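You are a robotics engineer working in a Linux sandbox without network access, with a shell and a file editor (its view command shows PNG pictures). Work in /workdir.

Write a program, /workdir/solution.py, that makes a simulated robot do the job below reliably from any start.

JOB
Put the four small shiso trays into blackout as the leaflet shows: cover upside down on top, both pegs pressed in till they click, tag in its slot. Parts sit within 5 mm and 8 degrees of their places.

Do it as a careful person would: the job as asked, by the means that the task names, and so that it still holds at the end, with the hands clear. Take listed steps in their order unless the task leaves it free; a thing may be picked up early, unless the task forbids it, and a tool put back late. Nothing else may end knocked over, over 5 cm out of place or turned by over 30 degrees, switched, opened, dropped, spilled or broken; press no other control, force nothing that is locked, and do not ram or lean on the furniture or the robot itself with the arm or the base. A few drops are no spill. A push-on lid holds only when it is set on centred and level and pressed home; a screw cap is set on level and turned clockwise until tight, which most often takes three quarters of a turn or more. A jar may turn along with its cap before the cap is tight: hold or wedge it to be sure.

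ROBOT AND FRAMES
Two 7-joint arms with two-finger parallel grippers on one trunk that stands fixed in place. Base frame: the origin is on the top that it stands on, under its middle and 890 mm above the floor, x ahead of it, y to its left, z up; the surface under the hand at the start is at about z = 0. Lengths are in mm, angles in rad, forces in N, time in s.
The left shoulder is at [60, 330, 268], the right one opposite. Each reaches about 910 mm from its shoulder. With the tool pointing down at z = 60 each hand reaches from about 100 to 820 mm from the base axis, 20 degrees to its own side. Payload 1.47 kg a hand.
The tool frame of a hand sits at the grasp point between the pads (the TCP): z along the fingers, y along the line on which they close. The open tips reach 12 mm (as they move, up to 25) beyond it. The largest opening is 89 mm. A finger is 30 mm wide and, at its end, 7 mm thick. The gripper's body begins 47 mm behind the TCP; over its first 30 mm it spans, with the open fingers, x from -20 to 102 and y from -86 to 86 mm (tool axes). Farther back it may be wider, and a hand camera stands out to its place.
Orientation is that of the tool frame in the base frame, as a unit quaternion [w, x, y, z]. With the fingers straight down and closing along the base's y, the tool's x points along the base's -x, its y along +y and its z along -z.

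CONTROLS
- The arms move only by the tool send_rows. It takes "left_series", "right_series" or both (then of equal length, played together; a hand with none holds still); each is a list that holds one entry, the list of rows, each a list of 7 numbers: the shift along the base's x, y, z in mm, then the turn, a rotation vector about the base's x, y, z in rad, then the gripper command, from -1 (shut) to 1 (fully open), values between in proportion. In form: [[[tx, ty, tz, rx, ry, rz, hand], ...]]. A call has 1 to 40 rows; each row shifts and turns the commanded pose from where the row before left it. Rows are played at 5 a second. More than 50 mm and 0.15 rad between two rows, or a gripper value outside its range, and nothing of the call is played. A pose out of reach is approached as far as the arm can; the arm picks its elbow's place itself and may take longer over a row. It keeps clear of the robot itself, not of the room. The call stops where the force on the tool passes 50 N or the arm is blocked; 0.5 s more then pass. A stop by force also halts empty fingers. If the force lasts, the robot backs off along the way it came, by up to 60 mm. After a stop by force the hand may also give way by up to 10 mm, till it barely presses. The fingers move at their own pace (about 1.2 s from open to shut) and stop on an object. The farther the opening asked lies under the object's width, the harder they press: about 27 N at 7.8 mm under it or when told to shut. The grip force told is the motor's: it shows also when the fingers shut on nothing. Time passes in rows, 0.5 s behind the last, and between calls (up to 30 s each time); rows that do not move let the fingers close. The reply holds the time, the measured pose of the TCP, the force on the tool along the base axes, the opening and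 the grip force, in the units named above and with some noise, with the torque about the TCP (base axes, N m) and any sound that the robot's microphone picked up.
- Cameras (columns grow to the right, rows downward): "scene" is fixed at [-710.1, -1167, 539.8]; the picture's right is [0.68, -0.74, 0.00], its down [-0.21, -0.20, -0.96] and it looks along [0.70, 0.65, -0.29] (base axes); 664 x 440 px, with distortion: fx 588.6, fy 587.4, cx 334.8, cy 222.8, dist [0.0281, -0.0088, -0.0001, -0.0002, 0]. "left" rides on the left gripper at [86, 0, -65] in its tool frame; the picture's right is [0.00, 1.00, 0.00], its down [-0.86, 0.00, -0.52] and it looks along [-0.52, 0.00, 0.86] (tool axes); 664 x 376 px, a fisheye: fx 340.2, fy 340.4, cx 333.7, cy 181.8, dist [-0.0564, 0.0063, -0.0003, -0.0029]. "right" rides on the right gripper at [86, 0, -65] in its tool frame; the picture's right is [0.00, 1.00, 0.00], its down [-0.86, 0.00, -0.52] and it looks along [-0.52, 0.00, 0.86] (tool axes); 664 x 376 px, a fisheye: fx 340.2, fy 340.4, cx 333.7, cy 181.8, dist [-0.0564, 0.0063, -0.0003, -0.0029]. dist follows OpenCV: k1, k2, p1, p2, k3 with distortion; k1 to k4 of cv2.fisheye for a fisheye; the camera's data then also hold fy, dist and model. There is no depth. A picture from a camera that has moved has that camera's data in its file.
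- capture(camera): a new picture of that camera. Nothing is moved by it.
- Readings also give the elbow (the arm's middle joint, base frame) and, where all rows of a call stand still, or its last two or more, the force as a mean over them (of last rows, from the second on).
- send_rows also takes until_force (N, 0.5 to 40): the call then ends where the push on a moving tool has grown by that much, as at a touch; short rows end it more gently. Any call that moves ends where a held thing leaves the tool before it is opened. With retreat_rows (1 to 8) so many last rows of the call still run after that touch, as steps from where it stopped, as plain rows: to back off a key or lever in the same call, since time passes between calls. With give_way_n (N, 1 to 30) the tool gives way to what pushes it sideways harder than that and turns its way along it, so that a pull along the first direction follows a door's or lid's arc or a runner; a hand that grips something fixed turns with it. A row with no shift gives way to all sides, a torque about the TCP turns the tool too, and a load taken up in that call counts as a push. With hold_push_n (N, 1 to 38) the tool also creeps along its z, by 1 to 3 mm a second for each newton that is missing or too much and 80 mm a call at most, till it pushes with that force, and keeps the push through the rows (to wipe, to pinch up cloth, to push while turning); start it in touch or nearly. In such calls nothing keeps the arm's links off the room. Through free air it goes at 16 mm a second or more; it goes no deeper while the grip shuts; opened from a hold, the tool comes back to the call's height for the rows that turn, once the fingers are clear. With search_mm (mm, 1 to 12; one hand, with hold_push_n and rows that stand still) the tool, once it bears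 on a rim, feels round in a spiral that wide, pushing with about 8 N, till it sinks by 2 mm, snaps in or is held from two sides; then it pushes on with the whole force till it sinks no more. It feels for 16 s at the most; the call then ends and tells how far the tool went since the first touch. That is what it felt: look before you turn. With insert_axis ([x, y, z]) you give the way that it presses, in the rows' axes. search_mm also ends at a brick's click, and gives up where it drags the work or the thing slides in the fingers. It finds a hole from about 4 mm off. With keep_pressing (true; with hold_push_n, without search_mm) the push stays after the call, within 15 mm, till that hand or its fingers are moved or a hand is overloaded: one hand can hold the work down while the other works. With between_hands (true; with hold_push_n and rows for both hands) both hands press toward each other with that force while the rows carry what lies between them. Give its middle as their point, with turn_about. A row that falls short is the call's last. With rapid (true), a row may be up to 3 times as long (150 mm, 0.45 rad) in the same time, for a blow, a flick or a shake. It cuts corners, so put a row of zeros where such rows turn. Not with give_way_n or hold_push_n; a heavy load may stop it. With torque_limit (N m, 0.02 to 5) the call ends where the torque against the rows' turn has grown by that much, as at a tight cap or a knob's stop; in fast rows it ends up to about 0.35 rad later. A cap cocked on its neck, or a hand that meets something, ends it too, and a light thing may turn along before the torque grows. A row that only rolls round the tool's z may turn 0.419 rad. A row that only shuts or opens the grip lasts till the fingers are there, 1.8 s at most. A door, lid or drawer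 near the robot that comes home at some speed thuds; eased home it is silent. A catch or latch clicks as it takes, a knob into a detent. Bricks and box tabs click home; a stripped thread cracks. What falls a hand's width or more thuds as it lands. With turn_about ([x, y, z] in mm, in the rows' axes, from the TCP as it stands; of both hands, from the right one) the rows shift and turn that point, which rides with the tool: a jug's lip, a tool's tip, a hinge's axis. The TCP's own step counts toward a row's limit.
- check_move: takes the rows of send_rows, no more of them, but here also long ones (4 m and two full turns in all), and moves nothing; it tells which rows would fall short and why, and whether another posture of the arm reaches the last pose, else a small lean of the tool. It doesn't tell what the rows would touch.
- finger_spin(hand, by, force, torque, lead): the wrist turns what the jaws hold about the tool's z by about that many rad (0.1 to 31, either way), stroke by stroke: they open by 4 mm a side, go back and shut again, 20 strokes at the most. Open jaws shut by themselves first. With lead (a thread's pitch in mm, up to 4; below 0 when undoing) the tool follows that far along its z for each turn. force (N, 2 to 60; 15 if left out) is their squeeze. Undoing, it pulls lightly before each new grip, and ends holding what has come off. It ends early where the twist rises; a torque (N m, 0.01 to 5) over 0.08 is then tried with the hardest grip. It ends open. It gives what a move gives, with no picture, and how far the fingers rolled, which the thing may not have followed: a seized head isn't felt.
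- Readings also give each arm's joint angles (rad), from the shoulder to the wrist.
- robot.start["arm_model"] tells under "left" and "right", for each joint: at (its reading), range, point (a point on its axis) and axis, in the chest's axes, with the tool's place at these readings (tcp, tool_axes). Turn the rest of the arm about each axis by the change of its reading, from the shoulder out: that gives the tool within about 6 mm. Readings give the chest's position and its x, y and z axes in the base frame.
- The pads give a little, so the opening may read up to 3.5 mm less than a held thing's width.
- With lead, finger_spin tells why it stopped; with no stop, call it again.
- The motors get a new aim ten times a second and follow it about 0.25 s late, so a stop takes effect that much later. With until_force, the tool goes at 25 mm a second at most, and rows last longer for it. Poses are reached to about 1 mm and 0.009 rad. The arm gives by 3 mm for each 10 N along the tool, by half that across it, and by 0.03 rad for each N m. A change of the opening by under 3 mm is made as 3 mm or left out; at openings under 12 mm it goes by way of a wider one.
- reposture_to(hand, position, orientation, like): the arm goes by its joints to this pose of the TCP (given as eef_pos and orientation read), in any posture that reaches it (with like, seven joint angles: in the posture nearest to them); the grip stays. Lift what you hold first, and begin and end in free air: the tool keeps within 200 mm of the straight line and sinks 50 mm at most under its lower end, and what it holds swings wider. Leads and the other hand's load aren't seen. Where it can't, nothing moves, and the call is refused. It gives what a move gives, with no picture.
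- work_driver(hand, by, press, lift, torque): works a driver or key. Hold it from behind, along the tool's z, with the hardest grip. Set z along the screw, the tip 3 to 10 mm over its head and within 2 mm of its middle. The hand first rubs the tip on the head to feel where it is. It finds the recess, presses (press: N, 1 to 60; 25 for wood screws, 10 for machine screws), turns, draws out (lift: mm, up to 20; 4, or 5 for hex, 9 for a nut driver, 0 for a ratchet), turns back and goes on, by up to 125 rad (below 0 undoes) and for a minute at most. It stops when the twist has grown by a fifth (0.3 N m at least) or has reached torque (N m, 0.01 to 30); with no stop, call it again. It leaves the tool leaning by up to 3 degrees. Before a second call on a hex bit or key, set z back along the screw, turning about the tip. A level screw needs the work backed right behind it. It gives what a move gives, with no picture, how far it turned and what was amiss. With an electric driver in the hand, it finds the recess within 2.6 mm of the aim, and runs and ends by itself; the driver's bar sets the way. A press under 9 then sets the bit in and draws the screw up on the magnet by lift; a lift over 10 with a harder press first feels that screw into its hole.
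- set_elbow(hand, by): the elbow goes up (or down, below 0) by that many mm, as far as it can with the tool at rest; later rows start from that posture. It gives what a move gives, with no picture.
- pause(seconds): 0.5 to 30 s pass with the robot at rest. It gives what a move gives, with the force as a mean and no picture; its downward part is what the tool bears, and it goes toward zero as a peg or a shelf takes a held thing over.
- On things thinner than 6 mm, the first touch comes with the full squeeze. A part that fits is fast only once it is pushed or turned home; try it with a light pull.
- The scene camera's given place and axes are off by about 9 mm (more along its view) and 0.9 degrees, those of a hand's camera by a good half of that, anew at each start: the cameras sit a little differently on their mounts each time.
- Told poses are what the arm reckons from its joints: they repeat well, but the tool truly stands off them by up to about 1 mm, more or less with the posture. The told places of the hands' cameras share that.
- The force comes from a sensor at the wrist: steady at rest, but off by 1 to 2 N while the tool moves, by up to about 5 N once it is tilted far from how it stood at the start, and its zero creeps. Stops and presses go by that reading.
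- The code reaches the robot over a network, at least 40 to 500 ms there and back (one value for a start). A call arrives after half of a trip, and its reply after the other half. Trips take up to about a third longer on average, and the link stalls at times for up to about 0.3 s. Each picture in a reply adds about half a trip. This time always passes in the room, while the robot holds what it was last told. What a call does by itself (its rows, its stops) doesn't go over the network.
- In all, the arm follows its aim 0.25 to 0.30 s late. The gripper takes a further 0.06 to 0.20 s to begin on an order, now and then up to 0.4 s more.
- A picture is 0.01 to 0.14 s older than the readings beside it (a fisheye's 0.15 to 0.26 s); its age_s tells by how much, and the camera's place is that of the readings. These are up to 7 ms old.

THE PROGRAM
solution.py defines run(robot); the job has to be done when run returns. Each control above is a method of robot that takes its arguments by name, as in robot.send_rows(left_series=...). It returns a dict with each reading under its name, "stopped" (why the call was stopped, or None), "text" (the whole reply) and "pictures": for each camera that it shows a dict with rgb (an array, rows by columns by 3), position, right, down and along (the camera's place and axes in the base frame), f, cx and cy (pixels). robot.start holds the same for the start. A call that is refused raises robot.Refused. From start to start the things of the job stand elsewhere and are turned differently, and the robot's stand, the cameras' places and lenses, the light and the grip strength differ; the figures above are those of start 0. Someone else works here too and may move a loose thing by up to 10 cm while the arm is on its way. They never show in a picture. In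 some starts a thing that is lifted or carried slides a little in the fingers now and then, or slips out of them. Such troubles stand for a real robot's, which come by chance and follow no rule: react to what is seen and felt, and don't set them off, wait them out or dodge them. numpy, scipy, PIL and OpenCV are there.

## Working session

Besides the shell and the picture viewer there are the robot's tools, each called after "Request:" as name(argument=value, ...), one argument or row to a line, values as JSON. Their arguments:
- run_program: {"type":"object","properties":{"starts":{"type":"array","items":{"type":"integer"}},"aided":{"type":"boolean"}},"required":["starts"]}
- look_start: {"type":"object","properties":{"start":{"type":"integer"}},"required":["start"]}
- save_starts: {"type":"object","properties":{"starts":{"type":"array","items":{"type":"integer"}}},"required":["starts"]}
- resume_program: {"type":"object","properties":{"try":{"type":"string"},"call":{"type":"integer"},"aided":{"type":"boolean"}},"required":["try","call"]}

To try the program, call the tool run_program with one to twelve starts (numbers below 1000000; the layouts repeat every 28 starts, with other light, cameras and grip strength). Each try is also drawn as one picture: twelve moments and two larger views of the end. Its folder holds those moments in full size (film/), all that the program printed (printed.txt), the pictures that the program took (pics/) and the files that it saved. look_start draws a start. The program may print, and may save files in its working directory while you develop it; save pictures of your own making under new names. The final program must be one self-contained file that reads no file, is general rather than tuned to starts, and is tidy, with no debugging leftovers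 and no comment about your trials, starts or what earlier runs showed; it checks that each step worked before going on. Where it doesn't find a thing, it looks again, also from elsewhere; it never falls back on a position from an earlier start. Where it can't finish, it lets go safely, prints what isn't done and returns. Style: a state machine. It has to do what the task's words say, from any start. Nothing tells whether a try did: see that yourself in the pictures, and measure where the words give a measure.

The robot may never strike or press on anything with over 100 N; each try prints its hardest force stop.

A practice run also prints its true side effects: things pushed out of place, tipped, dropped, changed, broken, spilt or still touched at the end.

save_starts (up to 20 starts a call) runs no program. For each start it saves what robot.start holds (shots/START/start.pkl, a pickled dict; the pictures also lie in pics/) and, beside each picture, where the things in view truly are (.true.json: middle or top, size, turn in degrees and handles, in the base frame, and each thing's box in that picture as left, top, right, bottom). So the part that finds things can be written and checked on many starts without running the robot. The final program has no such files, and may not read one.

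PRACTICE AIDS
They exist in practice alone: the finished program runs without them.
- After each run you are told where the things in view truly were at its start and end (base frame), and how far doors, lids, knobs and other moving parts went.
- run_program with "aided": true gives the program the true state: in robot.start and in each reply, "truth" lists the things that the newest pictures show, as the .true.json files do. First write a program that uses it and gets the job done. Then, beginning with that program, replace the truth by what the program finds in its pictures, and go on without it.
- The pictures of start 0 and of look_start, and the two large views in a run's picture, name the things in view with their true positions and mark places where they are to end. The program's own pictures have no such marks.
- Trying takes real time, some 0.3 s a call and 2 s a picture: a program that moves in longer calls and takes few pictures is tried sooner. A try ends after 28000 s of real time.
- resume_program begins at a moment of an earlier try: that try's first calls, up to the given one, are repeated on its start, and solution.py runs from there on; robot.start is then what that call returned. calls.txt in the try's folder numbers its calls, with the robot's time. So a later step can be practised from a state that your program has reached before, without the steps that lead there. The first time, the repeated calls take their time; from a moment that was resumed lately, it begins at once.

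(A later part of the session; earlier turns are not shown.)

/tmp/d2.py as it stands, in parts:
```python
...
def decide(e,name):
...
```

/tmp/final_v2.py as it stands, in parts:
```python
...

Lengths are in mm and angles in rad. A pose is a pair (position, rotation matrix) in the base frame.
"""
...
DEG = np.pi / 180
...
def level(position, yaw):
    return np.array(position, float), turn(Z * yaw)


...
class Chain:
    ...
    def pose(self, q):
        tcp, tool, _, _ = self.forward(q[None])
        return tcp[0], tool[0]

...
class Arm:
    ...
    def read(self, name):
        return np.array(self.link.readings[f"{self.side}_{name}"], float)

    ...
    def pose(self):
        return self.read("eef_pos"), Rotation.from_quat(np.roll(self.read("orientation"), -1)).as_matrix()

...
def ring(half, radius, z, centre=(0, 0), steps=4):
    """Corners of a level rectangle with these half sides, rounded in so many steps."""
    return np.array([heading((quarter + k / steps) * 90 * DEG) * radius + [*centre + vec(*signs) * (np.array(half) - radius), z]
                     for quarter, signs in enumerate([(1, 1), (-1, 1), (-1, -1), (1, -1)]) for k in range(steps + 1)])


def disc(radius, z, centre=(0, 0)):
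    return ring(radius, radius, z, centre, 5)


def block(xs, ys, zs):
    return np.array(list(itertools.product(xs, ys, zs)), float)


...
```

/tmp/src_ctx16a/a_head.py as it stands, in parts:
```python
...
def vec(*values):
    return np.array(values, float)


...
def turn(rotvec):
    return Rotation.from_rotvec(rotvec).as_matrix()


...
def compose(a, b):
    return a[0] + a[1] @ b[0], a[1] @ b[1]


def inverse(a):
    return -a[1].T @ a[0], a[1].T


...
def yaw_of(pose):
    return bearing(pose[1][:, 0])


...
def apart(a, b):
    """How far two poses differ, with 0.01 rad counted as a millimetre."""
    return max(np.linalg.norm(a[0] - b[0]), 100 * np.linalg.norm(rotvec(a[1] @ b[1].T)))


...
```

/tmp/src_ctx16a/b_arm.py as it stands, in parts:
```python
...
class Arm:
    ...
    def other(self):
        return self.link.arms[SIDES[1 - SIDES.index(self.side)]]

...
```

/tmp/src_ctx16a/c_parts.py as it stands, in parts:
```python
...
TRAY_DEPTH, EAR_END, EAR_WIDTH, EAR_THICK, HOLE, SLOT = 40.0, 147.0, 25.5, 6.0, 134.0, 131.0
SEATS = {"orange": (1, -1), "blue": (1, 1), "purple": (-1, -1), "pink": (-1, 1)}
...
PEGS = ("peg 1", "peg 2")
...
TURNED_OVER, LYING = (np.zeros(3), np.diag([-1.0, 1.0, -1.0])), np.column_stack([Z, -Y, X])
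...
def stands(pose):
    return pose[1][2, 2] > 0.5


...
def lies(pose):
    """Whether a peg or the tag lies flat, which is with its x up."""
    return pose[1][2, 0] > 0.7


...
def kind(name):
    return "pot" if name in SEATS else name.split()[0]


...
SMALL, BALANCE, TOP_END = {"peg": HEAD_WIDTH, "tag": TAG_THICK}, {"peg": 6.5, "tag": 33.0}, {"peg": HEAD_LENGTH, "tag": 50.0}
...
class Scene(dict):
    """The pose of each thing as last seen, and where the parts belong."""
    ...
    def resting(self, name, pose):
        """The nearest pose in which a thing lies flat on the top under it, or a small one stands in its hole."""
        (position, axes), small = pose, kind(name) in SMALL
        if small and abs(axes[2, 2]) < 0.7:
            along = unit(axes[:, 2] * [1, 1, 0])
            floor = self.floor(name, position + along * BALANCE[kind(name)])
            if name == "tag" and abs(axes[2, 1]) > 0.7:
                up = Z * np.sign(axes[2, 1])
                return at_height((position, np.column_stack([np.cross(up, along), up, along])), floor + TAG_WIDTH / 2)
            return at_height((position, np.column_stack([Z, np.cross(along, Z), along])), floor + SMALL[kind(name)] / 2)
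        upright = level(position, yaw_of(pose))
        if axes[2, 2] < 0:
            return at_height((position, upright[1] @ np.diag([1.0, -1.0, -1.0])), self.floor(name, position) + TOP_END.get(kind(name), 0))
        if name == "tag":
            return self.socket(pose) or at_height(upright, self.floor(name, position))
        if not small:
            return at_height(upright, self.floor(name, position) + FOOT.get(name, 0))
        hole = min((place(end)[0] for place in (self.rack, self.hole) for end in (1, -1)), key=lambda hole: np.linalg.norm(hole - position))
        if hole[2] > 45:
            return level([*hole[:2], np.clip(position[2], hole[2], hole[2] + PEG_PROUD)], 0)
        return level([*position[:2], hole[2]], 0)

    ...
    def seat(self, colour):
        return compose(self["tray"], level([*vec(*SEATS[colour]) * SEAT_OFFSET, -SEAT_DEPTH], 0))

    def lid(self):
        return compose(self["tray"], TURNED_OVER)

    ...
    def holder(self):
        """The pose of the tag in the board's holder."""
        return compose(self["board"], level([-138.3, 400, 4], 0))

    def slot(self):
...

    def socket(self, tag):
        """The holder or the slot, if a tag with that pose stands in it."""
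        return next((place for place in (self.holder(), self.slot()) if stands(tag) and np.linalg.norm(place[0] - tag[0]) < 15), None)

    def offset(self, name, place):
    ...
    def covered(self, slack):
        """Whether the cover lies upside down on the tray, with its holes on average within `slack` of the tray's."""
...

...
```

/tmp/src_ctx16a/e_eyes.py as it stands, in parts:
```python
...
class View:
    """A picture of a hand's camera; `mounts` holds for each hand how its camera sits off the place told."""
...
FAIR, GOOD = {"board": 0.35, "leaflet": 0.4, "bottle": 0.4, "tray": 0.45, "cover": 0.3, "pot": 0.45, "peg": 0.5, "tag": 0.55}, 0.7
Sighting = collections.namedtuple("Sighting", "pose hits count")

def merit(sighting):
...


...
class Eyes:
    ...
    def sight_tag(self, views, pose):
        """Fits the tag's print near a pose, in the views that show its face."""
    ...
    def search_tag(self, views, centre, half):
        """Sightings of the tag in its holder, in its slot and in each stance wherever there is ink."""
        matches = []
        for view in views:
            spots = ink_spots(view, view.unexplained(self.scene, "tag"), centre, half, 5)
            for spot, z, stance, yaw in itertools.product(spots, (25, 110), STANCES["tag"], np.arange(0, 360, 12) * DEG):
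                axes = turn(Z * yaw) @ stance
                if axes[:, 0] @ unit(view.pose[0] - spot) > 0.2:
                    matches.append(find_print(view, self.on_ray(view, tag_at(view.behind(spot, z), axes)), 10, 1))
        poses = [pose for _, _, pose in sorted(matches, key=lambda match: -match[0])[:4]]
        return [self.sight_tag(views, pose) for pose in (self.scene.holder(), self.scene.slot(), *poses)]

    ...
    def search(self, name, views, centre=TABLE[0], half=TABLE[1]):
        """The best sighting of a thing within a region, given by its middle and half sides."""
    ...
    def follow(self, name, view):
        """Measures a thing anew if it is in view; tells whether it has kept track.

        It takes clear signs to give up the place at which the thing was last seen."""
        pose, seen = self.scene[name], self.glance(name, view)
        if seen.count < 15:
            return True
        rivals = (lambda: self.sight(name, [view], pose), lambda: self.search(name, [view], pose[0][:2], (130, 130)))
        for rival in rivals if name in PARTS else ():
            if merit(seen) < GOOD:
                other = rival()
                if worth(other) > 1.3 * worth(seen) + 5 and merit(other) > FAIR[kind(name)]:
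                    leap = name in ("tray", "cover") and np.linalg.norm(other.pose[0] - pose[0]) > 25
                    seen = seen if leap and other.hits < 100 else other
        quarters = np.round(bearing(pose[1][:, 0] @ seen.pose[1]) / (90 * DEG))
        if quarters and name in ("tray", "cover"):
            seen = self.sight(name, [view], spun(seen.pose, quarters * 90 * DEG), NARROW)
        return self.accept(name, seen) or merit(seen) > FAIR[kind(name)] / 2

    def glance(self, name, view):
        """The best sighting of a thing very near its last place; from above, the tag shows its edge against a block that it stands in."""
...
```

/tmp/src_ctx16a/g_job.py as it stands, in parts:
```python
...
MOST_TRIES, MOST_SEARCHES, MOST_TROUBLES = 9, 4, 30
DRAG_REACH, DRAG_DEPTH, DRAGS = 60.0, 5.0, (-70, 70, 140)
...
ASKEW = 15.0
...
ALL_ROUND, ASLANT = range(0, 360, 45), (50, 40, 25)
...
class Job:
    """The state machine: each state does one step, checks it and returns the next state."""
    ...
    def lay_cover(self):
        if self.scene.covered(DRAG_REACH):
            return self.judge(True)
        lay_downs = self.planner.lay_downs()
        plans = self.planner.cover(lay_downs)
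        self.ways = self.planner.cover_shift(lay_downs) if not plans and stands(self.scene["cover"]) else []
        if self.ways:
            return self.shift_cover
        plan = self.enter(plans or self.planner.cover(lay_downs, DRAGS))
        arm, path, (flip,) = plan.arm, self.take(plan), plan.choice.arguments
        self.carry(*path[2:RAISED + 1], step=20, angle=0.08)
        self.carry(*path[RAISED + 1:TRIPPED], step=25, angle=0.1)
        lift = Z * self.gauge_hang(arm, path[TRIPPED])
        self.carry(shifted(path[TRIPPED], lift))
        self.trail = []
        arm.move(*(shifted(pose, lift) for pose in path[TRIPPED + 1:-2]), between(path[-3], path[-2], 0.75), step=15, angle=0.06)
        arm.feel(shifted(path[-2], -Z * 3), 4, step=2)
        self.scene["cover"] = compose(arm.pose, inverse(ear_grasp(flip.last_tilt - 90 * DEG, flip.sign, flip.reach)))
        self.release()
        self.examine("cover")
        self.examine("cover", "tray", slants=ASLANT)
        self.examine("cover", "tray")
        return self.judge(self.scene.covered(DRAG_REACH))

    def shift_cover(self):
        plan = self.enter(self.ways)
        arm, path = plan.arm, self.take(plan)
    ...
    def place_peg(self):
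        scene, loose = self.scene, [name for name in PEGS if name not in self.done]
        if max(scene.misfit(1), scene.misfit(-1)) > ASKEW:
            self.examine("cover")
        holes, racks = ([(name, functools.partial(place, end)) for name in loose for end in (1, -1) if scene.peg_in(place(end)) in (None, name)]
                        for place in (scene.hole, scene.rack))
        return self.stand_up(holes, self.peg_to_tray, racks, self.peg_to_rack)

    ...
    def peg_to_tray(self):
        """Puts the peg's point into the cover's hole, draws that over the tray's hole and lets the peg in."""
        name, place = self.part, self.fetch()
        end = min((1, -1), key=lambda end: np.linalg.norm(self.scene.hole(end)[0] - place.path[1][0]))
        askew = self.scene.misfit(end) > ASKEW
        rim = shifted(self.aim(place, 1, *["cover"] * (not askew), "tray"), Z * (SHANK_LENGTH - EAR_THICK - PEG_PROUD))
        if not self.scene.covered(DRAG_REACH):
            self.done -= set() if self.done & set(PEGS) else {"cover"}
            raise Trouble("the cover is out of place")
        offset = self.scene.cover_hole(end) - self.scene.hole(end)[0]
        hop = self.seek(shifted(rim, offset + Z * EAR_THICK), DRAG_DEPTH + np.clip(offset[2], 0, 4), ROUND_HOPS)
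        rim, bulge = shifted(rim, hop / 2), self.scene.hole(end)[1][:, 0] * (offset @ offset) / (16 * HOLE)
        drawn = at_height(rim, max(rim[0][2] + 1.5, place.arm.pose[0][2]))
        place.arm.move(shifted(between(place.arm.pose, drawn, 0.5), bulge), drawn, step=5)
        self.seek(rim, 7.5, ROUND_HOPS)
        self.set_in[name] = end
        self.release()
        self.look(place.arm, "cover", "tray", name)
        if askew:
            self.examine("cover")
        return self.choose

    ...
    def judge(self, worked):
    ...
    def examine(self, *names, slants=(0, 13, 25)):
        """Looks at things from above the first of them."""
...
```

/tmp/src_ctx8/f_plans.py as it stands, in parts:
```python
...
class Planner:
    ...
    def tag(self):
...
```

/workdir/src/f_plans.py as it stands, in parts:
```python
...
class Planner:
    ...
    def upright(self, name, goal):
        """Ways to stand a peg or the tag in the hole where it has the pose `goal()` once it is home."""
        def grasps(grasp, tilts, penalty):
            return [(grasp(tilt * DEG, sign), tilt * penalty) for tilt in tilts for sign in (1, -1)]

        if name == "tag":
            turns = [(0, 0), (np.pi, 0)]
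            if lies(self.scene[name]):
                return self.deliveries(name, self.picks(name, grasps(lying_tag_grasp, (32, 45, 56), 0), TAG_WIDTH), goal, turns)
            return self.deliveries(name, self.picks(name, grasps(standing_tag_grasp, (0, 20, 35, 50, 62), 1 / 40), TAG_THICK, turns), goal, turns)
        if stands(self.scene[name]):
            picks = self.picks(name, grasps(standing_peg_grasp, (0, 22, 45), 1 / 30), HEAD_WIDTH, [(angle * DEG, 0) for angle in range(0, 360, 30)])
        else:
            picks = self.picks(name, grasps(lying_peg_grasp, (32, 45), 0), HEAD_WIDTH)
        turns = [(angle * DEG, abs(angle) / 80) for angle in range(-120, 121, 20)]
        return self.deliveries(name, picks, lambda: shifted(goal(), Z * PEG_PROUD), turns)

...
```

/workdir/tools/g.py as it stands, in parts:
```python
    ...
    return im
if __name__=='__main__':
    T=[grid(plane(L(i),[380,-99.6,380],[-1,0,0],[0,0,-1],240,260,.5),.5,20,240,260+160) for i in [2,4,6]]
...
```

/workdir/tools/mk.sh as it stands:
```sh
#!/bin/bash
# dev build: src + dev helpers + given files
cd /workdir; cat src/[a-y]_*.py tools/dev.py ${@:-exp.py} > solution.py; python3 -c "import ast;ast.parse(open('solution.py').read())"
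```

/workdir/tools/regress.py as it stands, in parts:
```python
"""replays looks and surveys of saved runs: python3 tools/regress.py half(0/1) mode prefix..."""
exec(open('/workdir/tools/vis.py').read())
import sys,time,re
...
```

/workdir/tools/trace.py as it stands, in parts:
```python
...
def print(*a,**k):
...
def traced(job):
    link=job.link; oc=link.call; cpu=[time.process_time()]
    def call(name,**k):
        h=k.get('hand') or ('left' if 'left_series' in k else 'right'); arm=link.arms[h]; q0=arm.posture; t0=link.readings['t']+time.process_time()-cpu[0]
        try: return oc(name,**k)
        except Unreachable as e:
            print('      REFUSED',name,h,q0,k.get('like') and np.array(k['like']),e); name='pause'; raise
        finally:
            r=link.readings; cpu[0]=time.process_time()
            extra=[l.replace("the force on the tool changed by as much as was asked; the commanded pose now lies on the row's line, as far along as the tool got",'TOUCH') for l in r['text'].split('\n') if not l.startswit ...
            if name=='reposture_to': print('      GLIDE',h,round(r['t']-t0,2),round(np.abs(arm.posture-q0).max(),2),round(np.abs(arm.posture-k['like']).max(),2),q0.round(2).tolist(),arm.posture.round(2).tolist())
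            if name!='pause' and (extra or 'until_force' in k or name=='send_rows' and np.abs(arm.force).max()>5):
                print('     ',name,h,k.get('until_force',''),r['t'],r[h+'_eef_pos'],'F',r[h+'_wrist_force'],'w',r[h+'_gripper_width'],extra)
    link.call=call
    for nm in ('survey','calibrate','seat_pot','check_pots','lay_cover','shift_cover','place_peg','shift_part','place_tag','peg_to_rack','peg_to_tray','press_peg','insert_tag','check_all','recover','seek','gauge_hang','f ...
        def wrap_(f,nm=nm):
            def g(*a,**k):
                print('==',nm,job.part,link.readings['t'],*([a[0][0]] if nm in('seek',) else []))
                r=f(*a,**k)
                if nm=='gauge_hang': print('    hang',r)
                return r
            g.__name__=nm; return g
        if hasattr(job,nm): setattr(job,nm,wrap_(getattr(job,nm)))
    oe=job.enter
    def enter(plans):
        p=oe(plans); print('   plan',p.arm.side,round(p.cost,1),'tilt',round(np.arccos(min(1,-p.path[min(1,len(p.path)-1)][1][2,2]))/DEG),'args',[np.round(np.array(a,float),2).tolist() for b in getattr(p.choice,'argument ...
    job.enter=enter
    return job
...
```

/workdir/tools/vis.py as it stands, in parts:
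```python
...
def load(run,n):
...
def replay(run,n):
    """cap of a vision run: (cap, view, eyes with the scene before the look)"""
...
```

View /workdir/view/a.png

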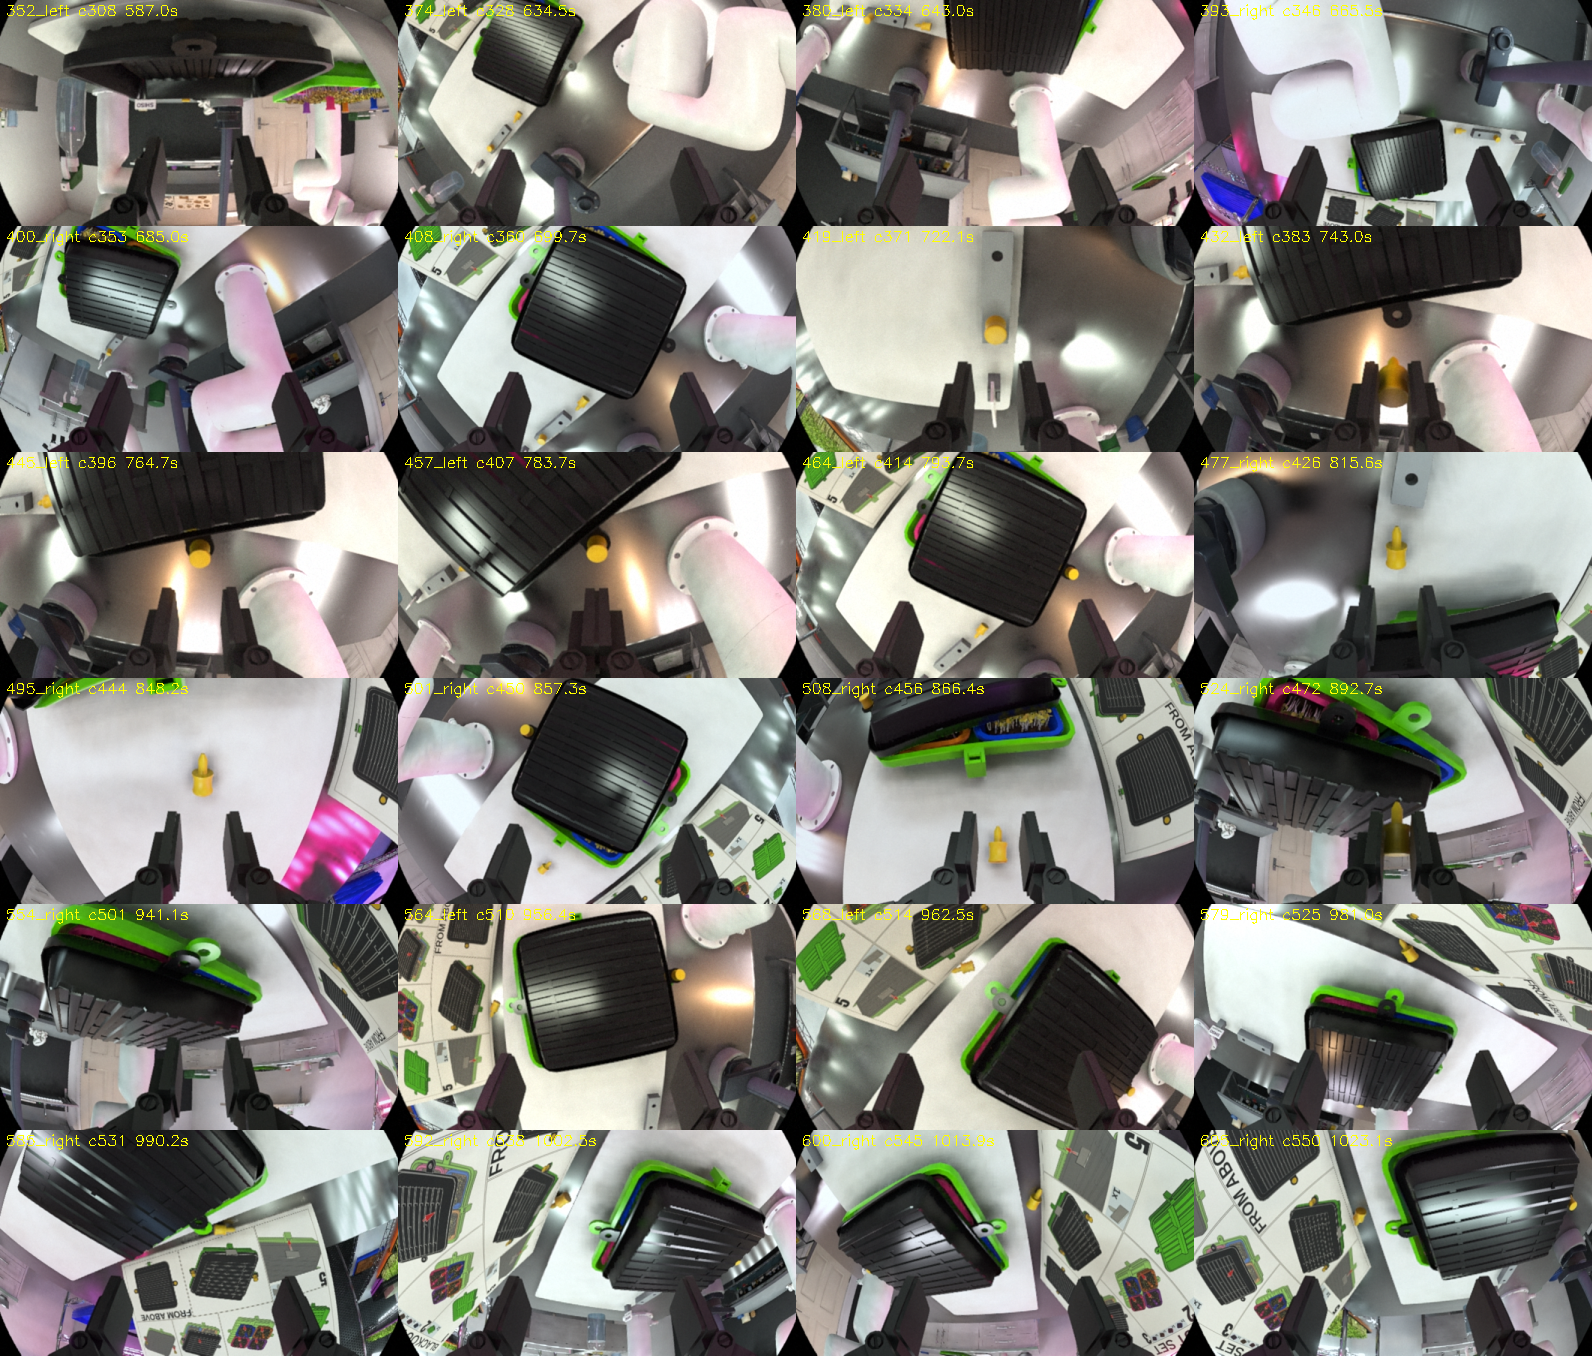

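```bash
cd /workdir && cat > /tmp/v2.py <<'EOF'
import sys; sys.argv=['x']
exec(open('/tmp/final_v2.py').read())
import json,os
def proj(c,P):
    R=np.column_stack([c[k] for k in('right','down','along')]); q=(P-np.array(c['position']))@R
    a=np.hypot(q[:,0],q[:,1])+1e-9; th=np.arctan2(a,q[:,2]); b=th*np.polyval([*c['dist'][3::-1],1],th*th)/a
    return np.column_stack([c['f']*q[:,0]*b+c['cx'],c['fy']*q[:,1]*b+c['cy']])
def outline(x,y,yaw):
    yaw=(yaw-90)*DEG; pose=level([x,y,48],yaw); pose=(pose[0]-pose[1][:,0]*9,pose[1])
    r=ring(119.5,24,0); r=np.vstack([np.linspace(a,b,8) for a,b in zip(r,np.roll(r,-1,0))])
    P=np.vstack([r,disc(12.7,0,(0,134)),disc(12.7,0,(0,-134)),block((124,137),(-9,9),[0])])
    return P@pose[1].T+pose[0]
ims=[]
for n in ('341_right','374_left','393_right','408_right','464_left','501_right','508_right','524_right','564_left'):
    p=f'runs/064_start153/pics/{n}'; im=cv2.imread(p+'.png'); c=json.load(open(p+'.json')); s=0.9
    im=cv2.resize(im,None,fx=s,fy=s)
    for o,col in ((outline(292,-189,9),(0,0,255)),(outline(315,-182,8),(255,255,0))):
        for u in proj(c,o)*s: cv2.circle(im,tuple(int(v) for v in u.round()),1,col,-1)
    cv2.putText(im,n,(5,15),0,0.5,(0,255,255),1); ims.append(im)
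cv2.imwrite('view/a.png',np.vstack([np.hstack(ims[i:i+3]) for i in range(0,9,3)]))
EOF
python3 /tmp/v2.py
```

```text
(no output)
```

View /workdir/view/a.png

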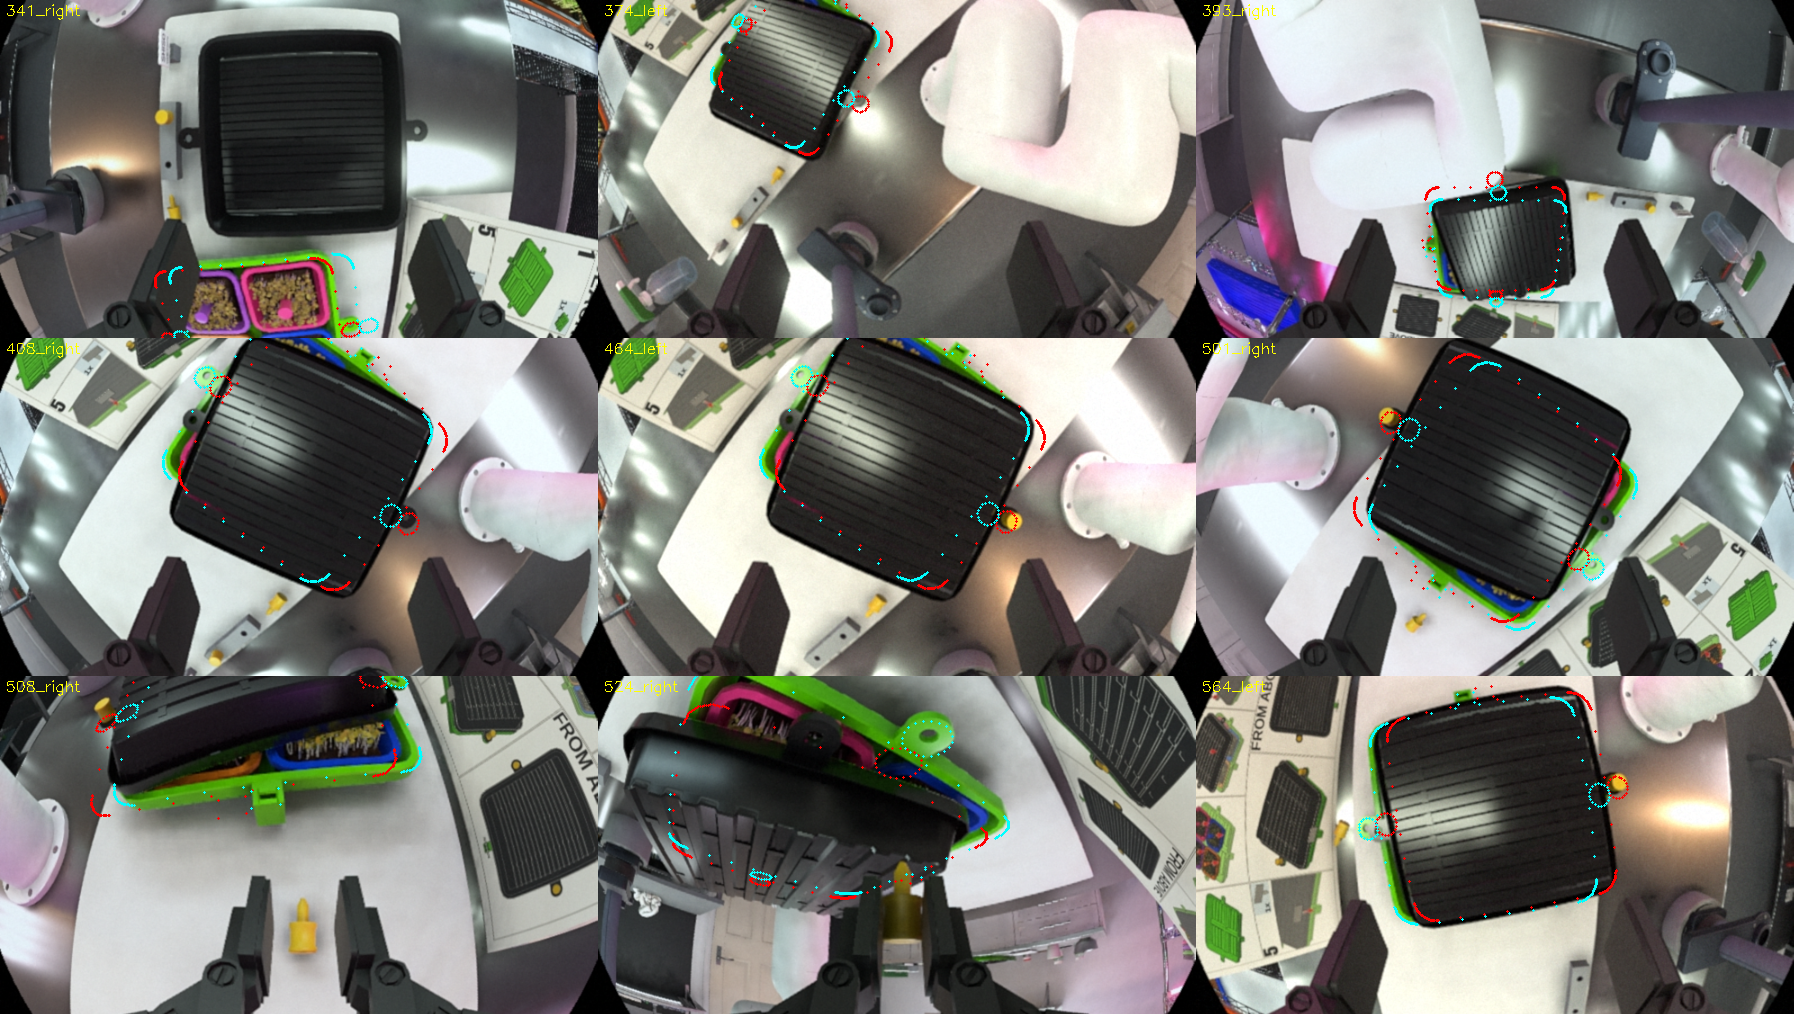

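```bash
cd /workdir && cat tools/vis.py | head -40; cat > /tmp/v3.py <<'EOF'
exec(open('/workdir/tools/vis.py').read())
import json,os,time
c0,v0,e0,a0=replay('065_start153',30)   # same start: same mounts
def pic(n,opening=89):
    p=f'/workdir/runs/064_start153/pics/{n}'; c=json.load(open(p+'.json')); c['rgb']=cv2.imread(p+'.png')[...,::-1].copy()
    side=n.split('_')[1]; cam=np.column_stack([c[k] for k in('right','down','along')])
    rel=REL[side]; R=cam@rel[1].T; pos=np.array(c['position'])-R@rel[0]
    class A: pass
    a=A(); a.side=side; a.pose=(pos,R); a.opening=opening; o=A(); o.opening=89; o.body=lambda shape=None:(np.array([[0,0,-900.]]),np.array([1.])); a.other=o; a.body=o.body
    return View(c,a,e0.mounts)
REL={}
for k in range(1,15):
    c,v,e,a=replay('065_start153',k); P=v.picture
    REL[a.side]=compose(inverse(a.pose),(np.array(P['position']),np.column_stack([P[x] for x in('right','down','along')])))
base=Scene(e0.scene); print({k:p[0].round() for k,p in base.items()})
for n in ('374_left','380_left','393_right','400_right','408_right','464_left','501_right','508_right'):
    s=e0.scene; s.clear(); s.update(base); s.update({c:s.seat(c) for c in SEATS})
    s['cover']=(vec(292,-152,48.5),turn(Z*(21-90)*DEG)@TURNED_OVER[1])
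    v=pic(n,40 if n[:3] in('380','508') else 89); t=time.time()
    e0.follow('cover',v); g=e0.glance('tray',v); ok=e0.follow('tray',v); h=e0.glance('tray',v)
    print(n,'cover',s['cover'][0].round(),'glance',round(g.hits),g.count,ok,'tray',s['tray'][0].round(1),round(yaw_of(s['tray'])/DEG,1),round(h.hits),h.count,round(time.time()-t,1))
EOF
python3 /tmp/v3.py
```

```text
"""offline vision helpers"""
import os; os.environ['OMP_NUM_THREADS']='1'
exec(open('/workdir/tools/off.py').read())
from PIL import Image, ImageDraw
_mock={}
def load(run,n):
    c=pickle.load(open(f'/workdir/runs/{run}/cap_{n:03d}.pkl','rb'))
    k=int(run.split('start')[1])%28
    link=Link(_mock.setdefault(k,Mock(k))); link.readings=c['state']
    side,p=list(c['pictures'].items())[0]; arm=link.arms[side]; arm.asked=c['asked']
    return c,p,arm
def fresh(): return {s:level([0,0,0],0) for s in SIDES}
def truth_scene(run):
    return true_scene(type('L',(),dict(readings=Mock(int(run.split('start')[1])%28).start)))
def overlay(view,scene,names,scale=2,reach=3,mask=True,text=''):
    img=view.rgb.copy()
    if mask: img=img*(0.75+0.25*view.clear[...,None])+(1-view.clear[...,None])*vec(0.0,0.12,0.2)
    im=Image.fromarray((img*255).clip(0,255).astype(np.uint8)).resize((int(664*scale),int(376*scale)),Image.BICUBIC); d=ImageDraw.Draw(im)
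    for n in names:
        if n not in scene or n not in SHAPES: continue
        e=view.edges(scene,n,reach)
        if not len(e.points): continue
        for p,o,s in zip((view.project(e.points)+.5)*scale,e.offsets,e.strengths):
            d.rectangle([p[0]-.6,p[1]-.6,p[0]+.6,p[1]+.6],fill=(0,255,255) if s>.5 and abs(o)<1.2 else (255,0,0) if s>.5 else (120,0,255))
    im=im.rotate(180); ImageDraw.Draw(im).text((3,3),text,fill=(255,255,0)); return im
def montage(ims,cols,out):
    w=max(i.width for i in ims);h=max(i.height for i in ims)
    W=Image.new('RGB',(w*cols,h*((len(ims)+cols-1)//cols)))
    for i,im in enumerate(ims): W.paste(im,(w*(i%cols),h*(i//cols)))
    W.save(out)
RUNS=[f'033_start{k}' for k in range(6)]+[f'036_start{k}' for k in (6,7,9,10,12,14,15)]
def zoom(view,scene,name,half=45,scale=4,draw=True,text=''):
    c=view.project(scene[name][0]+scene[name][1][:,2]*(25 if name=='tag' else 0))
    x0,y0=int(c[0]-half),int(c[1]-half)
    im=Image.fromarray((view.rgb*255).astype(np.uint8)).crop((x0,y0,x0+2*half,y0+2*half)).resize((2*half*scale,)*2,Image.BICUBIC); d=ImageDraw.Draw(im)
    if draw:
        e=view.edges(scene,name,3)
        if len(e.points):
          for p,o,s in zip((view.project(e.points)+.5-[x0,y0])*scale,e.offsets,e.strengths):
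            d.rectangle([p[0]-.6,p[1]-.6,p[0]+.6,p[1]+.6],fill=(0,255,255) if s>.5 and abs(o)<1.2 else (255,0,0) if s>.5 else (120,0,255))
{'tray': array([ 291., -180.,   48.]), 'orange': array([ 245., -243.,   14.]), 'blue': array([ 353., -226.,   14.]), 'purple': array([ 228., -135.,   14.]), 'pink': array([ 336., -118.,   14.]), 'board': array([ 325., -201.,    8.]), 'cover': array([355., 159.,  48.]), 'leaflet': array([ 501., -201.,    0.]), 'bottle': array([240., 363.,   0.]), 'tag': array([187., 200.,  12.]), 'peg 1': array([185.,  -4.,  17.]), 'peg 2': array([187., 115.,  29.])}
374_left cover [ 292. -157.   48.] glance 5 58 True tray [ 312.2 -175.7   48. ] -82.2 36 47 2.4
380_left cover [ 292. -158.   51.] glance 13 55 False tray [ 290.5 -180.4   48. ] -81.3 13 55 0.4
393_right cover [ 292. -155.   49.] glance 13 107 True tray [ 312.9 -173.2   48. ] -81.8 52 66 2.4
400_right cover [ 291. -150.   49.] glance 12 94 True tray [ 313.4 -171.1   48. ] -82.1 76 82 1.1
408_right cover [ 289. -153.   49.] glance 2 109 True tray [ 312.9 -170.4   48. ] -82.1 86 95 0.4
464_left cover [ 286. -157.   51.] glance 15 105 True tray [ 314.2 -175.5   48. ] -82.0 89 98 0.5
501_right cover [ 286. -156.   50.] glance 25 125 True tray [ 313.9 -174.2   48. ] -82.1 119 129 0.5
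508_right cover [ 285. -157.   48.] glance 5 98 True tray [ 311.9 -176.1   48. ] -82.0 67 95 1.1
```

```bash
cd /workdir && cp -r src /tmp/src_ctx16b && cat > /tmp/ed.py <<'EOF'
def sub(p,a,b):
    p='/workdir/src/'+p; s=open(p).read(); assert s.count(a)==1,(a,s.count(a)); open(p,'w').write(s.replace(a,b))
EOF
python3 - <<'EOF'
exec(open('/tmp/ed.py').read())
sub('g_job.py','''        if self.scene.covered(DRAG_REACH):
            return self.judge(True)
        lay_downs''','''        if self.scene.covered(DRAG_REACH):
            return self.check_cover
        lay_downs''')
sub('g_job.py','''        self.examine("cover")
        self.examine("cover", "tray", slants=ASLANT)
''','''        self.examine("cover")
        return self.check_cover

    def check_cover(self):
        """Measures the laid cover and the tray, which may have slid under it."""
        self.examine("cover", "tray", slants=ASLANT)
''')
sub('g_job.py','''> ASKEW:
            self.examine("cover")
''','''> ASKEW:
            self.examine("cover", "tray")
''')
sub('g_job.py','''        if askew:
            self.examine("cover")
''','''        if askew:
            self.examine("cover", "tray")
''')
sub('e_eyes.py','''                    leap = name in ("tray", "cover") and np.linalg.norm(other.pose[0] - pose[0]) > 25
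                    seen = seen if leap and other.hits < 100 else other
''','''                    leap = np.linalg.norm(other.pose[0] - pose[0]) > 25
                    seen = seen if leap and other.hits < LEAP_HITS.get(name, 0) else other
''')
sub('e_eyes.py','''Sighting = collections''','''# So many points of its outline have to show before a large thing is believed to lie far from its last place.
LEAP_HITS = {"tray": 50, "cover": 100}
Sighting = collections''')
# the propped tag
sub('c_parts.py','''        (position, axes), small = pose, kind(name) in SMALL
''','''        (position, axes), small = pose, kind(name) in SMALL
        if name == "tag" and self.propped(pose):
            return self.prop()
''')
sub('c_parts.py','''    def socket(self, tag):
        """The holder or the slot, if a tag with that pose stands in it."""
        return next((place for place in (self.holder(), self.slot()) if stands(tag) and np.linalg.norm(place[0] - tag[0]) < 15), None)
''','''    def prop(self):
        """The pose of a tag that leans on the cover, with the end of its stem caught in the slot's mouth."""
        return compose(self["tray"], (vec(SLOT + 2, 0, -2.5), turn(-Y * 35 * DEG)))

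    def propped(self, tag):
        return apart(tag, self.prop()) < 25

    def socket(self, tag):
        """The holder or the slot, if a tag with that pose stands in it."""
        places = (self.holder(), self.slot()) if stands(tag) and not self.propped(tag) else ()
        return next((place for place in places if np.linalg.norm(place[0] - tag[0]) < 15), None)
''')
sub('e_eyes.py','''(self.scene.holder(), self.scene.slot(), *poses)]''','''(self.scene.holder(), self.scene.slot(), self.scene.prop(), *poses)]''')
sub('e_eyes.py','''in its holder, in its slot and in each''','''in its holder, in or on its slot and in each''')
sub('f_plans.py','''            if lies(self.scene[name]):
                return self.deliveries''','''            if lies(self.scene[name]) or self.scene.propped(self.scene[name]):
                return self.deliveries''')
EOF
grep -n "def replay" -A14 tools/vis.py; cat tools/off.py | head -20; cat > /tmp/v4.py <<'EOF'
exec(open('/tmp/d2.py').read().split("if __name__")[0])
run='065_start153'; vs=[]
for n in range(50,56):
    c,v,e,a=replay(run,n); vs.append(v); t=time.time()
    place=e.scene['tag'][0]
    seen=e.search('tag',vs,place[:2],(260,260)); p=e.sight_tag(vs,e.scene.prop())
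    print(n,round(merit(seen),2),seen.pose and (seen.pose[0]+seen.pose[1][:,2]*25).round(1),'| prop',round(merit(p),2),(p.pose[0]+p.pose[1][:,2]*25).round(1),round(apart(p.pose,e.scene.prop()),1),round(time.time()-t,1))
e.scene['tag']=seen.pose
print(decide(e,'tag'))
for n in (66,83):
    c,v,e2,a=replay(run,n); e2.scene['tag']=seen.pose; g=e2.glance('tag',v); print(n,round(merit(g),2),g.count,(g.pose[0]+g.pose[1][:,2]*25).round(1))
EOF
python3 /tmp/v4.py; grep -n " 83[0-9]\.[0-9] " runs/065_start153/calls.txt
```

```text
42:def replay(run,n):
43-    """cap of a vision run: (cap, view, eyes with the scene before the look)"""
44-    c,p,arm=load(run,n); e=Eyes(arm.link,Scene(c['prior'])); e.mounts=c['mounts']
45-    return c,View(p,arm,e.mounts),e,arm
"""offline helpers: library + mock robot"""
import glob,pickle,json
src=''.join(open(f).read() for f in sorted(glob.glob('/workdir/src/[a-y]_*.py')))
exec(src+open('/workdir/tools/dev.py').read())
np.set_printoptions(suppress=True,precision=2,linewidth=200)
class Mock:
    class Refused(Exception): pass
    def __init__(s,k):
        s.start=pickle.load(open(f'/workdir/shots/{k}/start.pkl','rb'))
        T={}
        for f in glob.glob(f'/workdir/shots/{k}/pics/*.true.json'):
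            j=json.load(open(f))
            for t in (j if isinstance(j,list) else j['things']): T[(t['name'],tuple(t['centre']))]=t
        s.start['truth']=list(T.values())
50 0.9 [ 305.4 -297.9   66.7] | prop 0.9 [ 305.4 -297.9   66.7] 10.7 1.7
51 0.9 [ 305.4 -297.9   66.7] | prop 0.9 [ 305.4 -297.9   66.7] 10.7 3.3
52 0.9 [ 305.4 -297.9   66.7] | prop 0.9 [ 305.4 -297.9   66.7] 10.7 5.0
53 0.89 [ 305.4 -298.    66.6] | prop 0.89 [ 305.4 -298.    66.6] 11.8 6.8
54 0.89 [ 305.4 -298.    66.6] | prop 0.89 [ 305.4 -298.    66.6] 11.8 9.9
55 0.9 [ 305.3 -298.    66.5] | prop 0.9 [ 305.3 -298.    66.5] 11.7 14.0
('insert_tag', np.float64(1.7), 'right', 'open', 57.0, 'tilt', 13, '', 0.4)
66 0.92 92 [ 305.1 -297.4   67.1]
83 0.21 92 [ 308.9 -296.5   65.8]
461:461 830.4 s reposture_to
462:462 831.9 s reposture_to
463:463 833.7 s reposture_to
464:464 836.3 s send_rows
465:465 838.1 s send_rows
466:466 839.4 s reposture_to
```

```bash
cd /workdir && sed -i "s/'seat_pot','check_pots','lay_cover',/'seat_pot','check_pots','lay_cover','check_cover',/" tools/trace.py && cat > /tmp/exp_r.py <<'EOF'

def run(robot):
    late=robot.start['t']>800
    job=traced(Job(robot)); c=pickle.load(open('/workdir/runs/065_start153/cap_%03d.pkl'%(50 if late else 30),'rb'))
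    job.scene.clear(); job.scene.update(c['prior']); job.eyes.mounts.update(c['mounts']); job.done|={'survey','pots',*SEATS}
    if late: job.done|={'cover',*PEGS}; job.lost.add('tag')
    else: job.scene['cover']=job.scene.lid(); job.lost.add('cover'); job.scene.update({k:job.scene.seat(k) for k in SEATS})
    globals().update(MOST_TRIES=4,MOST_SEARCHES=1)
    for arm in job.planner.arms: arm.asked=arm.opening
    job.raise_hands=job.choose; job.run()
EOF
tools/mk.sh tools/trace.py tools/trace_eyes.py /tmp/exp_r.py
```

```text
(no output)
```

Request:
resume_program(
  try="064_start153",
  call=321,
)

```text
start 153: the program ran to its end; ended at 630 s after 3 calls; force stops 0; side effects: none; picture: runs/066_start153/film.png
truly, at the start (base frame, mm): square watering tray middle [292.0, -189.0, 28.0], turned 9.0 degrees; small shiso tray middle [285.0, 195.0, 40.0], turned -91.0 degrees; small shiso tray middle [423.0, 55.0, 40.0], turned 0.0 degrees; small shiso tray middle [285.0, 55.0, 40.0], turned 91.0 degrees; small shiso tray middle [475.0, 245.0, 40.0], turned -166.0 degrees; square cover tray middle [342.0, -604.0, 28.0], turned 15.0 degrees; crop tag middle [187.0, 200.0, 37.0], turned -90.0 degrees; rim peg middle [187.0, 115.0, 29.0], turned -90.0 degrees; rim peg middle [186.0, -4.0, 17.0], turned -171.0 degrees; blackout leaflet middle [595.0, -200.0, 133.0], turned -90.0 degrees; misting bottle trigger middle [269.0, 358.0, 184.0], turned to -0.0 degrees (shut 0.0, open 20.0); tray work board middle [325.0, -200.0, 17.0], turned -90.0 degrees; misting bottle middle [239.0, 363.0, 114.0], turned 170.0 degrees
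truly, at the end (base frame, mm): square watering tray middle [315.0, -182.0, 28.0], turned 8.0 degrees; small shiso tray middle [252.0, -128.0, 46.0], turned -82.0 degrees; small shiso tray middle [266.0, -235.0, 46.0], turned 8.0 degrees; small shiso tray middle [357.0, -113.0, 47.0], turned 98.0 degrees; small shiso tray middle [376.0, -221.0, 46.0], turned -172.0 degrees; square cover tray middle [289.0, -156.0, 71.0], turned -159.0 degrees; crop tag middle [187.0, 200.0, 37.0], turned -85.0 degrees; rim peg middle [187.0, 115.0, 29.0], turned -90.0 degrees; rim peg middle [186.0, -4.0, 17.0], turned -172.0 degrees; tray work board middle [325.0, -200.0, 17.0], turned -90.0 degrees; blackout leaflet middle [595.0, -200.0, 133.0], turned -90.0 degrees
truly, parts that move: misting bottle trigger turns from 0 (shut) to 20 (open) degrees: -0 at the start, -0 to -0 on the way, -0 at the end
find_again: no clear way for cover
Not done: cover, peg 1, peg 2, tag
```

Request:
resume_program(
  try="065_start153",
  call=465,
)

```text
start 153: the program ran to its end; ended at 923 s after 50 calls; force stops 0; side effects: none; picture: runs/067_start153/film.png
truly, at the start (base frame, mm): square watering tray middle [292.0, -189.0, 28.0], turned 9.0 degrees; small shiso tray middle [285.0, 195.0, 40.0], turned -91.0 degrees; small shiso tray middle [423.0, 55.0, 40.0], turned 0.0 degrees; small shiso tray middle [285.0, 55.0, 40.0], turned 91.0 degrees; small shiso tray middle [475.0, 245.0, 40.0], turned -166.0 degrees; square cover tray middle [342.0, -604.0, 28.0], turned 15.0 degrees; crop tag middle [187.0, 200.0, 37.0], turned -90.0 degrees; rim peg middle [187.0, 115.0, 29.0], turned -90.0 degrees; rim peg middle [186.0, -4.0, 17.0], turned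 -171.0 degrees; blackout leaflet middle [595.0, -200.0, 133.0], turned -90.0 degrees; misting bottle trigger middle [269.0, 358.0, 184.0], turned to -0.0 degrees (shut 0.0, open 20.0); tray work board middle [325.0, -200.0, 17.0], turned -90.0 degrees; misting bottle middle [239.0, 363.0, 114.0], turned 170.0 degrees
truly, at the end (base frame, mm): square watering tray middle [294.0, -189.0, 28.0], turned 9.0 degrees; square cover tray middle [292.0, -180.0, 68.0], turned -171.0 degrees; crop tag middle [312.0, -310.0, 51.0], turned -170.0 degrees; rim peg middle [160.0, -201.0, 54.0], turned 7.0 degrees; rim peg middle [425.0, -160.0, 54.0], turned 78.0 degrees
truly, parts that move: misting bottle trigger turns from 0 (shut) to 20 (open) degrees: -0 at the start, -0 to -0 on the way, -0 at the end
The blackout set is complete.
```

```bash
cd /workdir && cat runs/066_start153/log.txt | cut -c1-200; cat runs/066_start153/calls.txt | tail -8; grep -v GLIDE runs/067_start153/log.txt | cut -c1-170 | head -30; grep -v GLIDE runs/065_start153/log.txt | awk '/shift_cover/{f=1} f' | head -28 | cut -c1-260
```

```text
== find_again cover 624.1
no free route for the left arm
no free route for the left arm
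no free route for the left arm
      GLIDE right 1.82 0.01 0.02 [0.58, -0.73, -1.31, 1.71, -0.68, 1.58, -1.22] [0.59, -0.73, -1.31, 1.7, -0.68, 1.58, -1.22]
no free route for the left arm
      GLIDE right 1.01 0.0 0.02 [0.59, -0.73, -1.31, 1.7, -0.68, 1.58, -1.22] [0.59, -0.73, -1.31, 1.7, -0.68, 1.58, -1.22]
no free route for the left arm
find_again: no clear way for cover
== recover cover 629.8
Not done: cover, peg 1, peg 2, tag
317 612.4 s send_rows
318 613.8 s send_rows
319 620.3 s send_rows
320 622.3 s send_rows
321 624.1 s send_rows
322 626.4 s reposture_to
323 628.7 s send_rows
324 629.8 s reposture_to
== find_again tag 838.1
   plan right 0.3 tilt 25 args [1.57, 0.0]
   found 1 True 0.9 92 tag [310.0, -310.9, 45.5] yaw -83 tilt 34
== place_tag tag 848.7
== insert_tag tag 848.7
   plan right 0.9 tilt 25 args [[26.49, 0.0, 36.68], 0.0, 0.0]
   see 2  board [324.9, -200.6, 8.0] yaw -0 tilt 0 moved 1.1
   see 2  tag [310.3, -311.3, 45.8] yaw -83 tilt 34 moved 0.6
      send_rows right 6 864.4 [306.0, -313.0, 115.8] F [0.4, -0.1, 0.3] w 56.8 []
      send_rows right 5 869.3 [305.2, -313.8, 89.7] F [0.3, -0.2, 0.5] w 56.8 []
      send_rows right 10 873.2 [305.3, -313.9, 104.2] F [0.2, -0.1, 0.2] w 46.1 []
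   plan right 0.8 tilt 58 args [[26.49, 0.0, 36.68], 0.0]
   see 3  tray [291.9, -180.8, 48.0] yaw -81 tilt 0 moved 0.6
   see 3  board [324.6, -200.6, 8.0] yaw -0 tilt 0 moved 0.3
   see 3  tag [312.2, -309.9, 90.5] yaw -81 tilt 0 moved 0.0
== seek tag 879.5 [ 315.69 -336.35   84.68]
      send_rows right 3 883.5 [315.4, -336.1, 86.2] F [0.5, -0.7, 0.5] w 46.1 []
      send_rows right 5 889.4 [315.7, -336.6, 62.8] F [0.3, -1.1, 1.4] w 46.1 ['stopped in row 18 (right hand): TOUCH']
   see 4  tray [291.9, -181.3, 48.0] yaw -81 tilt 0 moved 0.6
   see 4  tag [311.9, -310.8, 25.5] yaw -81 tilt 0 moved 0.6
== check_all all 894.2
   plan left 0.4 tilt 25 args [2.36, 0.87]
   see 5  tray [291.3, -180.2, 48.0] yaw -81 tilt 0 moved 1.3
   see 5  cover [292.7, -180.7, 48.0] yaw -81 tilt 180 moved 0.7
   see 5  peg 1 [424.7, -160.3, 54.1] yaw 8 tilt 0 moved 0.0
   see 5  peg 2 [159.3, -200.9, 53.6] yaw -171 tilt 0 moved 0.4
The blackout set is complete.
== shift_cover cover 374.8
   plan right 2.3 tilt 0 args [49.0, 0.0, 3.14, 1.0, 235.0]
   see 29  cover [341.5, -604.7, 48.0] yaw -75 tilt 0 ERR [-0.5, -0.7, 0.0] ttilt 0 moved 0.5
      send_rows right 6 392.8 [473.8, -568.9, 83.3] F [0.7, 0.2, 0.9] w 39.7 []
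      send_rows right 5 397.8 [474.6, -568.8, 59.0] F [0.3, 0.3, 0.9] w 39.7 []
      send_rows right 4 418.0 [493.3, 159.2, 59.1] F [0.1, -0.4, 2.5] w 25.6 ['stopped in row 10 (right hand): TOUCH']
   plan right 0.3 tilt 25 args [0.79, 0.0]
   see 30  cover [355.6, 158.9, 48.0] yaw -90 tilt 0 ERR [-0.4, -0.1, 0.0] ttilt 0 moved 0.7
== lay_cover cover 429.7
   plan left 2.3 tilt 55 args [1.0, 0.52, 0.0, 0.96, 0.0, 8.0, -1.0, 0.0, 0.0, 0.0, 40.0]
   see 31  cover [356.2, 159.0, 48.0] yaw -90 tilt 0 ERR [0.2, 0.0, 0.0] ttilt 0 moved 0.6
      send_rows left 6 457.1 [500.4, 158.9, 84.9] F [-0.1, 0.2, 0.6] w 39.7 []
      send_rows left 5 462.2 [500.7, 159.1, 59.0] F [0.1, 0.1, 0.8] w 39.7 []
== gauge_hang cover 478.4
      send_rows left 3 480.3 [414.0, -162.4, 316.8] F [0.8, 0.4, -0.5] w 25.6 ['stopped in row 5 (left hand): TOUCH']
    hang 4.0
      send_rows left 4 491.4 [152.6, -201.5, 72.3] F [-0.5, 0.2, 0.5] w 25.9 ['stopped in row 7 (left hand): TOUCH']
   plan left 0.2 tilt 25 args [5.5, 0.0]
   see 32  cover [287.1, -171.3, 48.0] yaw -77 tilt 180 ERR [0.1, -1.3, -0.0] ttilt 180 moved 10.7
   plan left 0.2 tilt 25 args [0.79, 0.87]
   see 33  tray [291.5, -180.2, 48.0] yaw -81 tilt 0 ERR [0.8, -0.1, -0.0] ttilt 0 moved 1.0
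   see 33  cover [287.0, -170.4, 48.0] yaw -77 tilt 180 ERR [-0.0, -0.4, -0.0] ttilt 180 moved 0.9
   plan left 0.2 tilt 25 args [5.5, 0.0]
   see 34  tray [290.7, -180.6, 48.0] yaw -81 tilt 0 ERR [0.1, -0.5, -0.0] ttilt 0 moved 0.8
   see 34  cover [286.9, -171.1, 48.0] yaw -77 tilt 180 ERR [-0.1, -1.1, -0.0] ttilt 180 moved 0.7
== place_peg peg 1 519.1
   plan left 0.1 tilt 25 args [5.5, 0.0]
   see 35  cover [287.2, -170.9, 48.0] yaw -77 tilt 180 ERR [0.2, -0.9, -0.0] ttilt 180 moved 0.4
```

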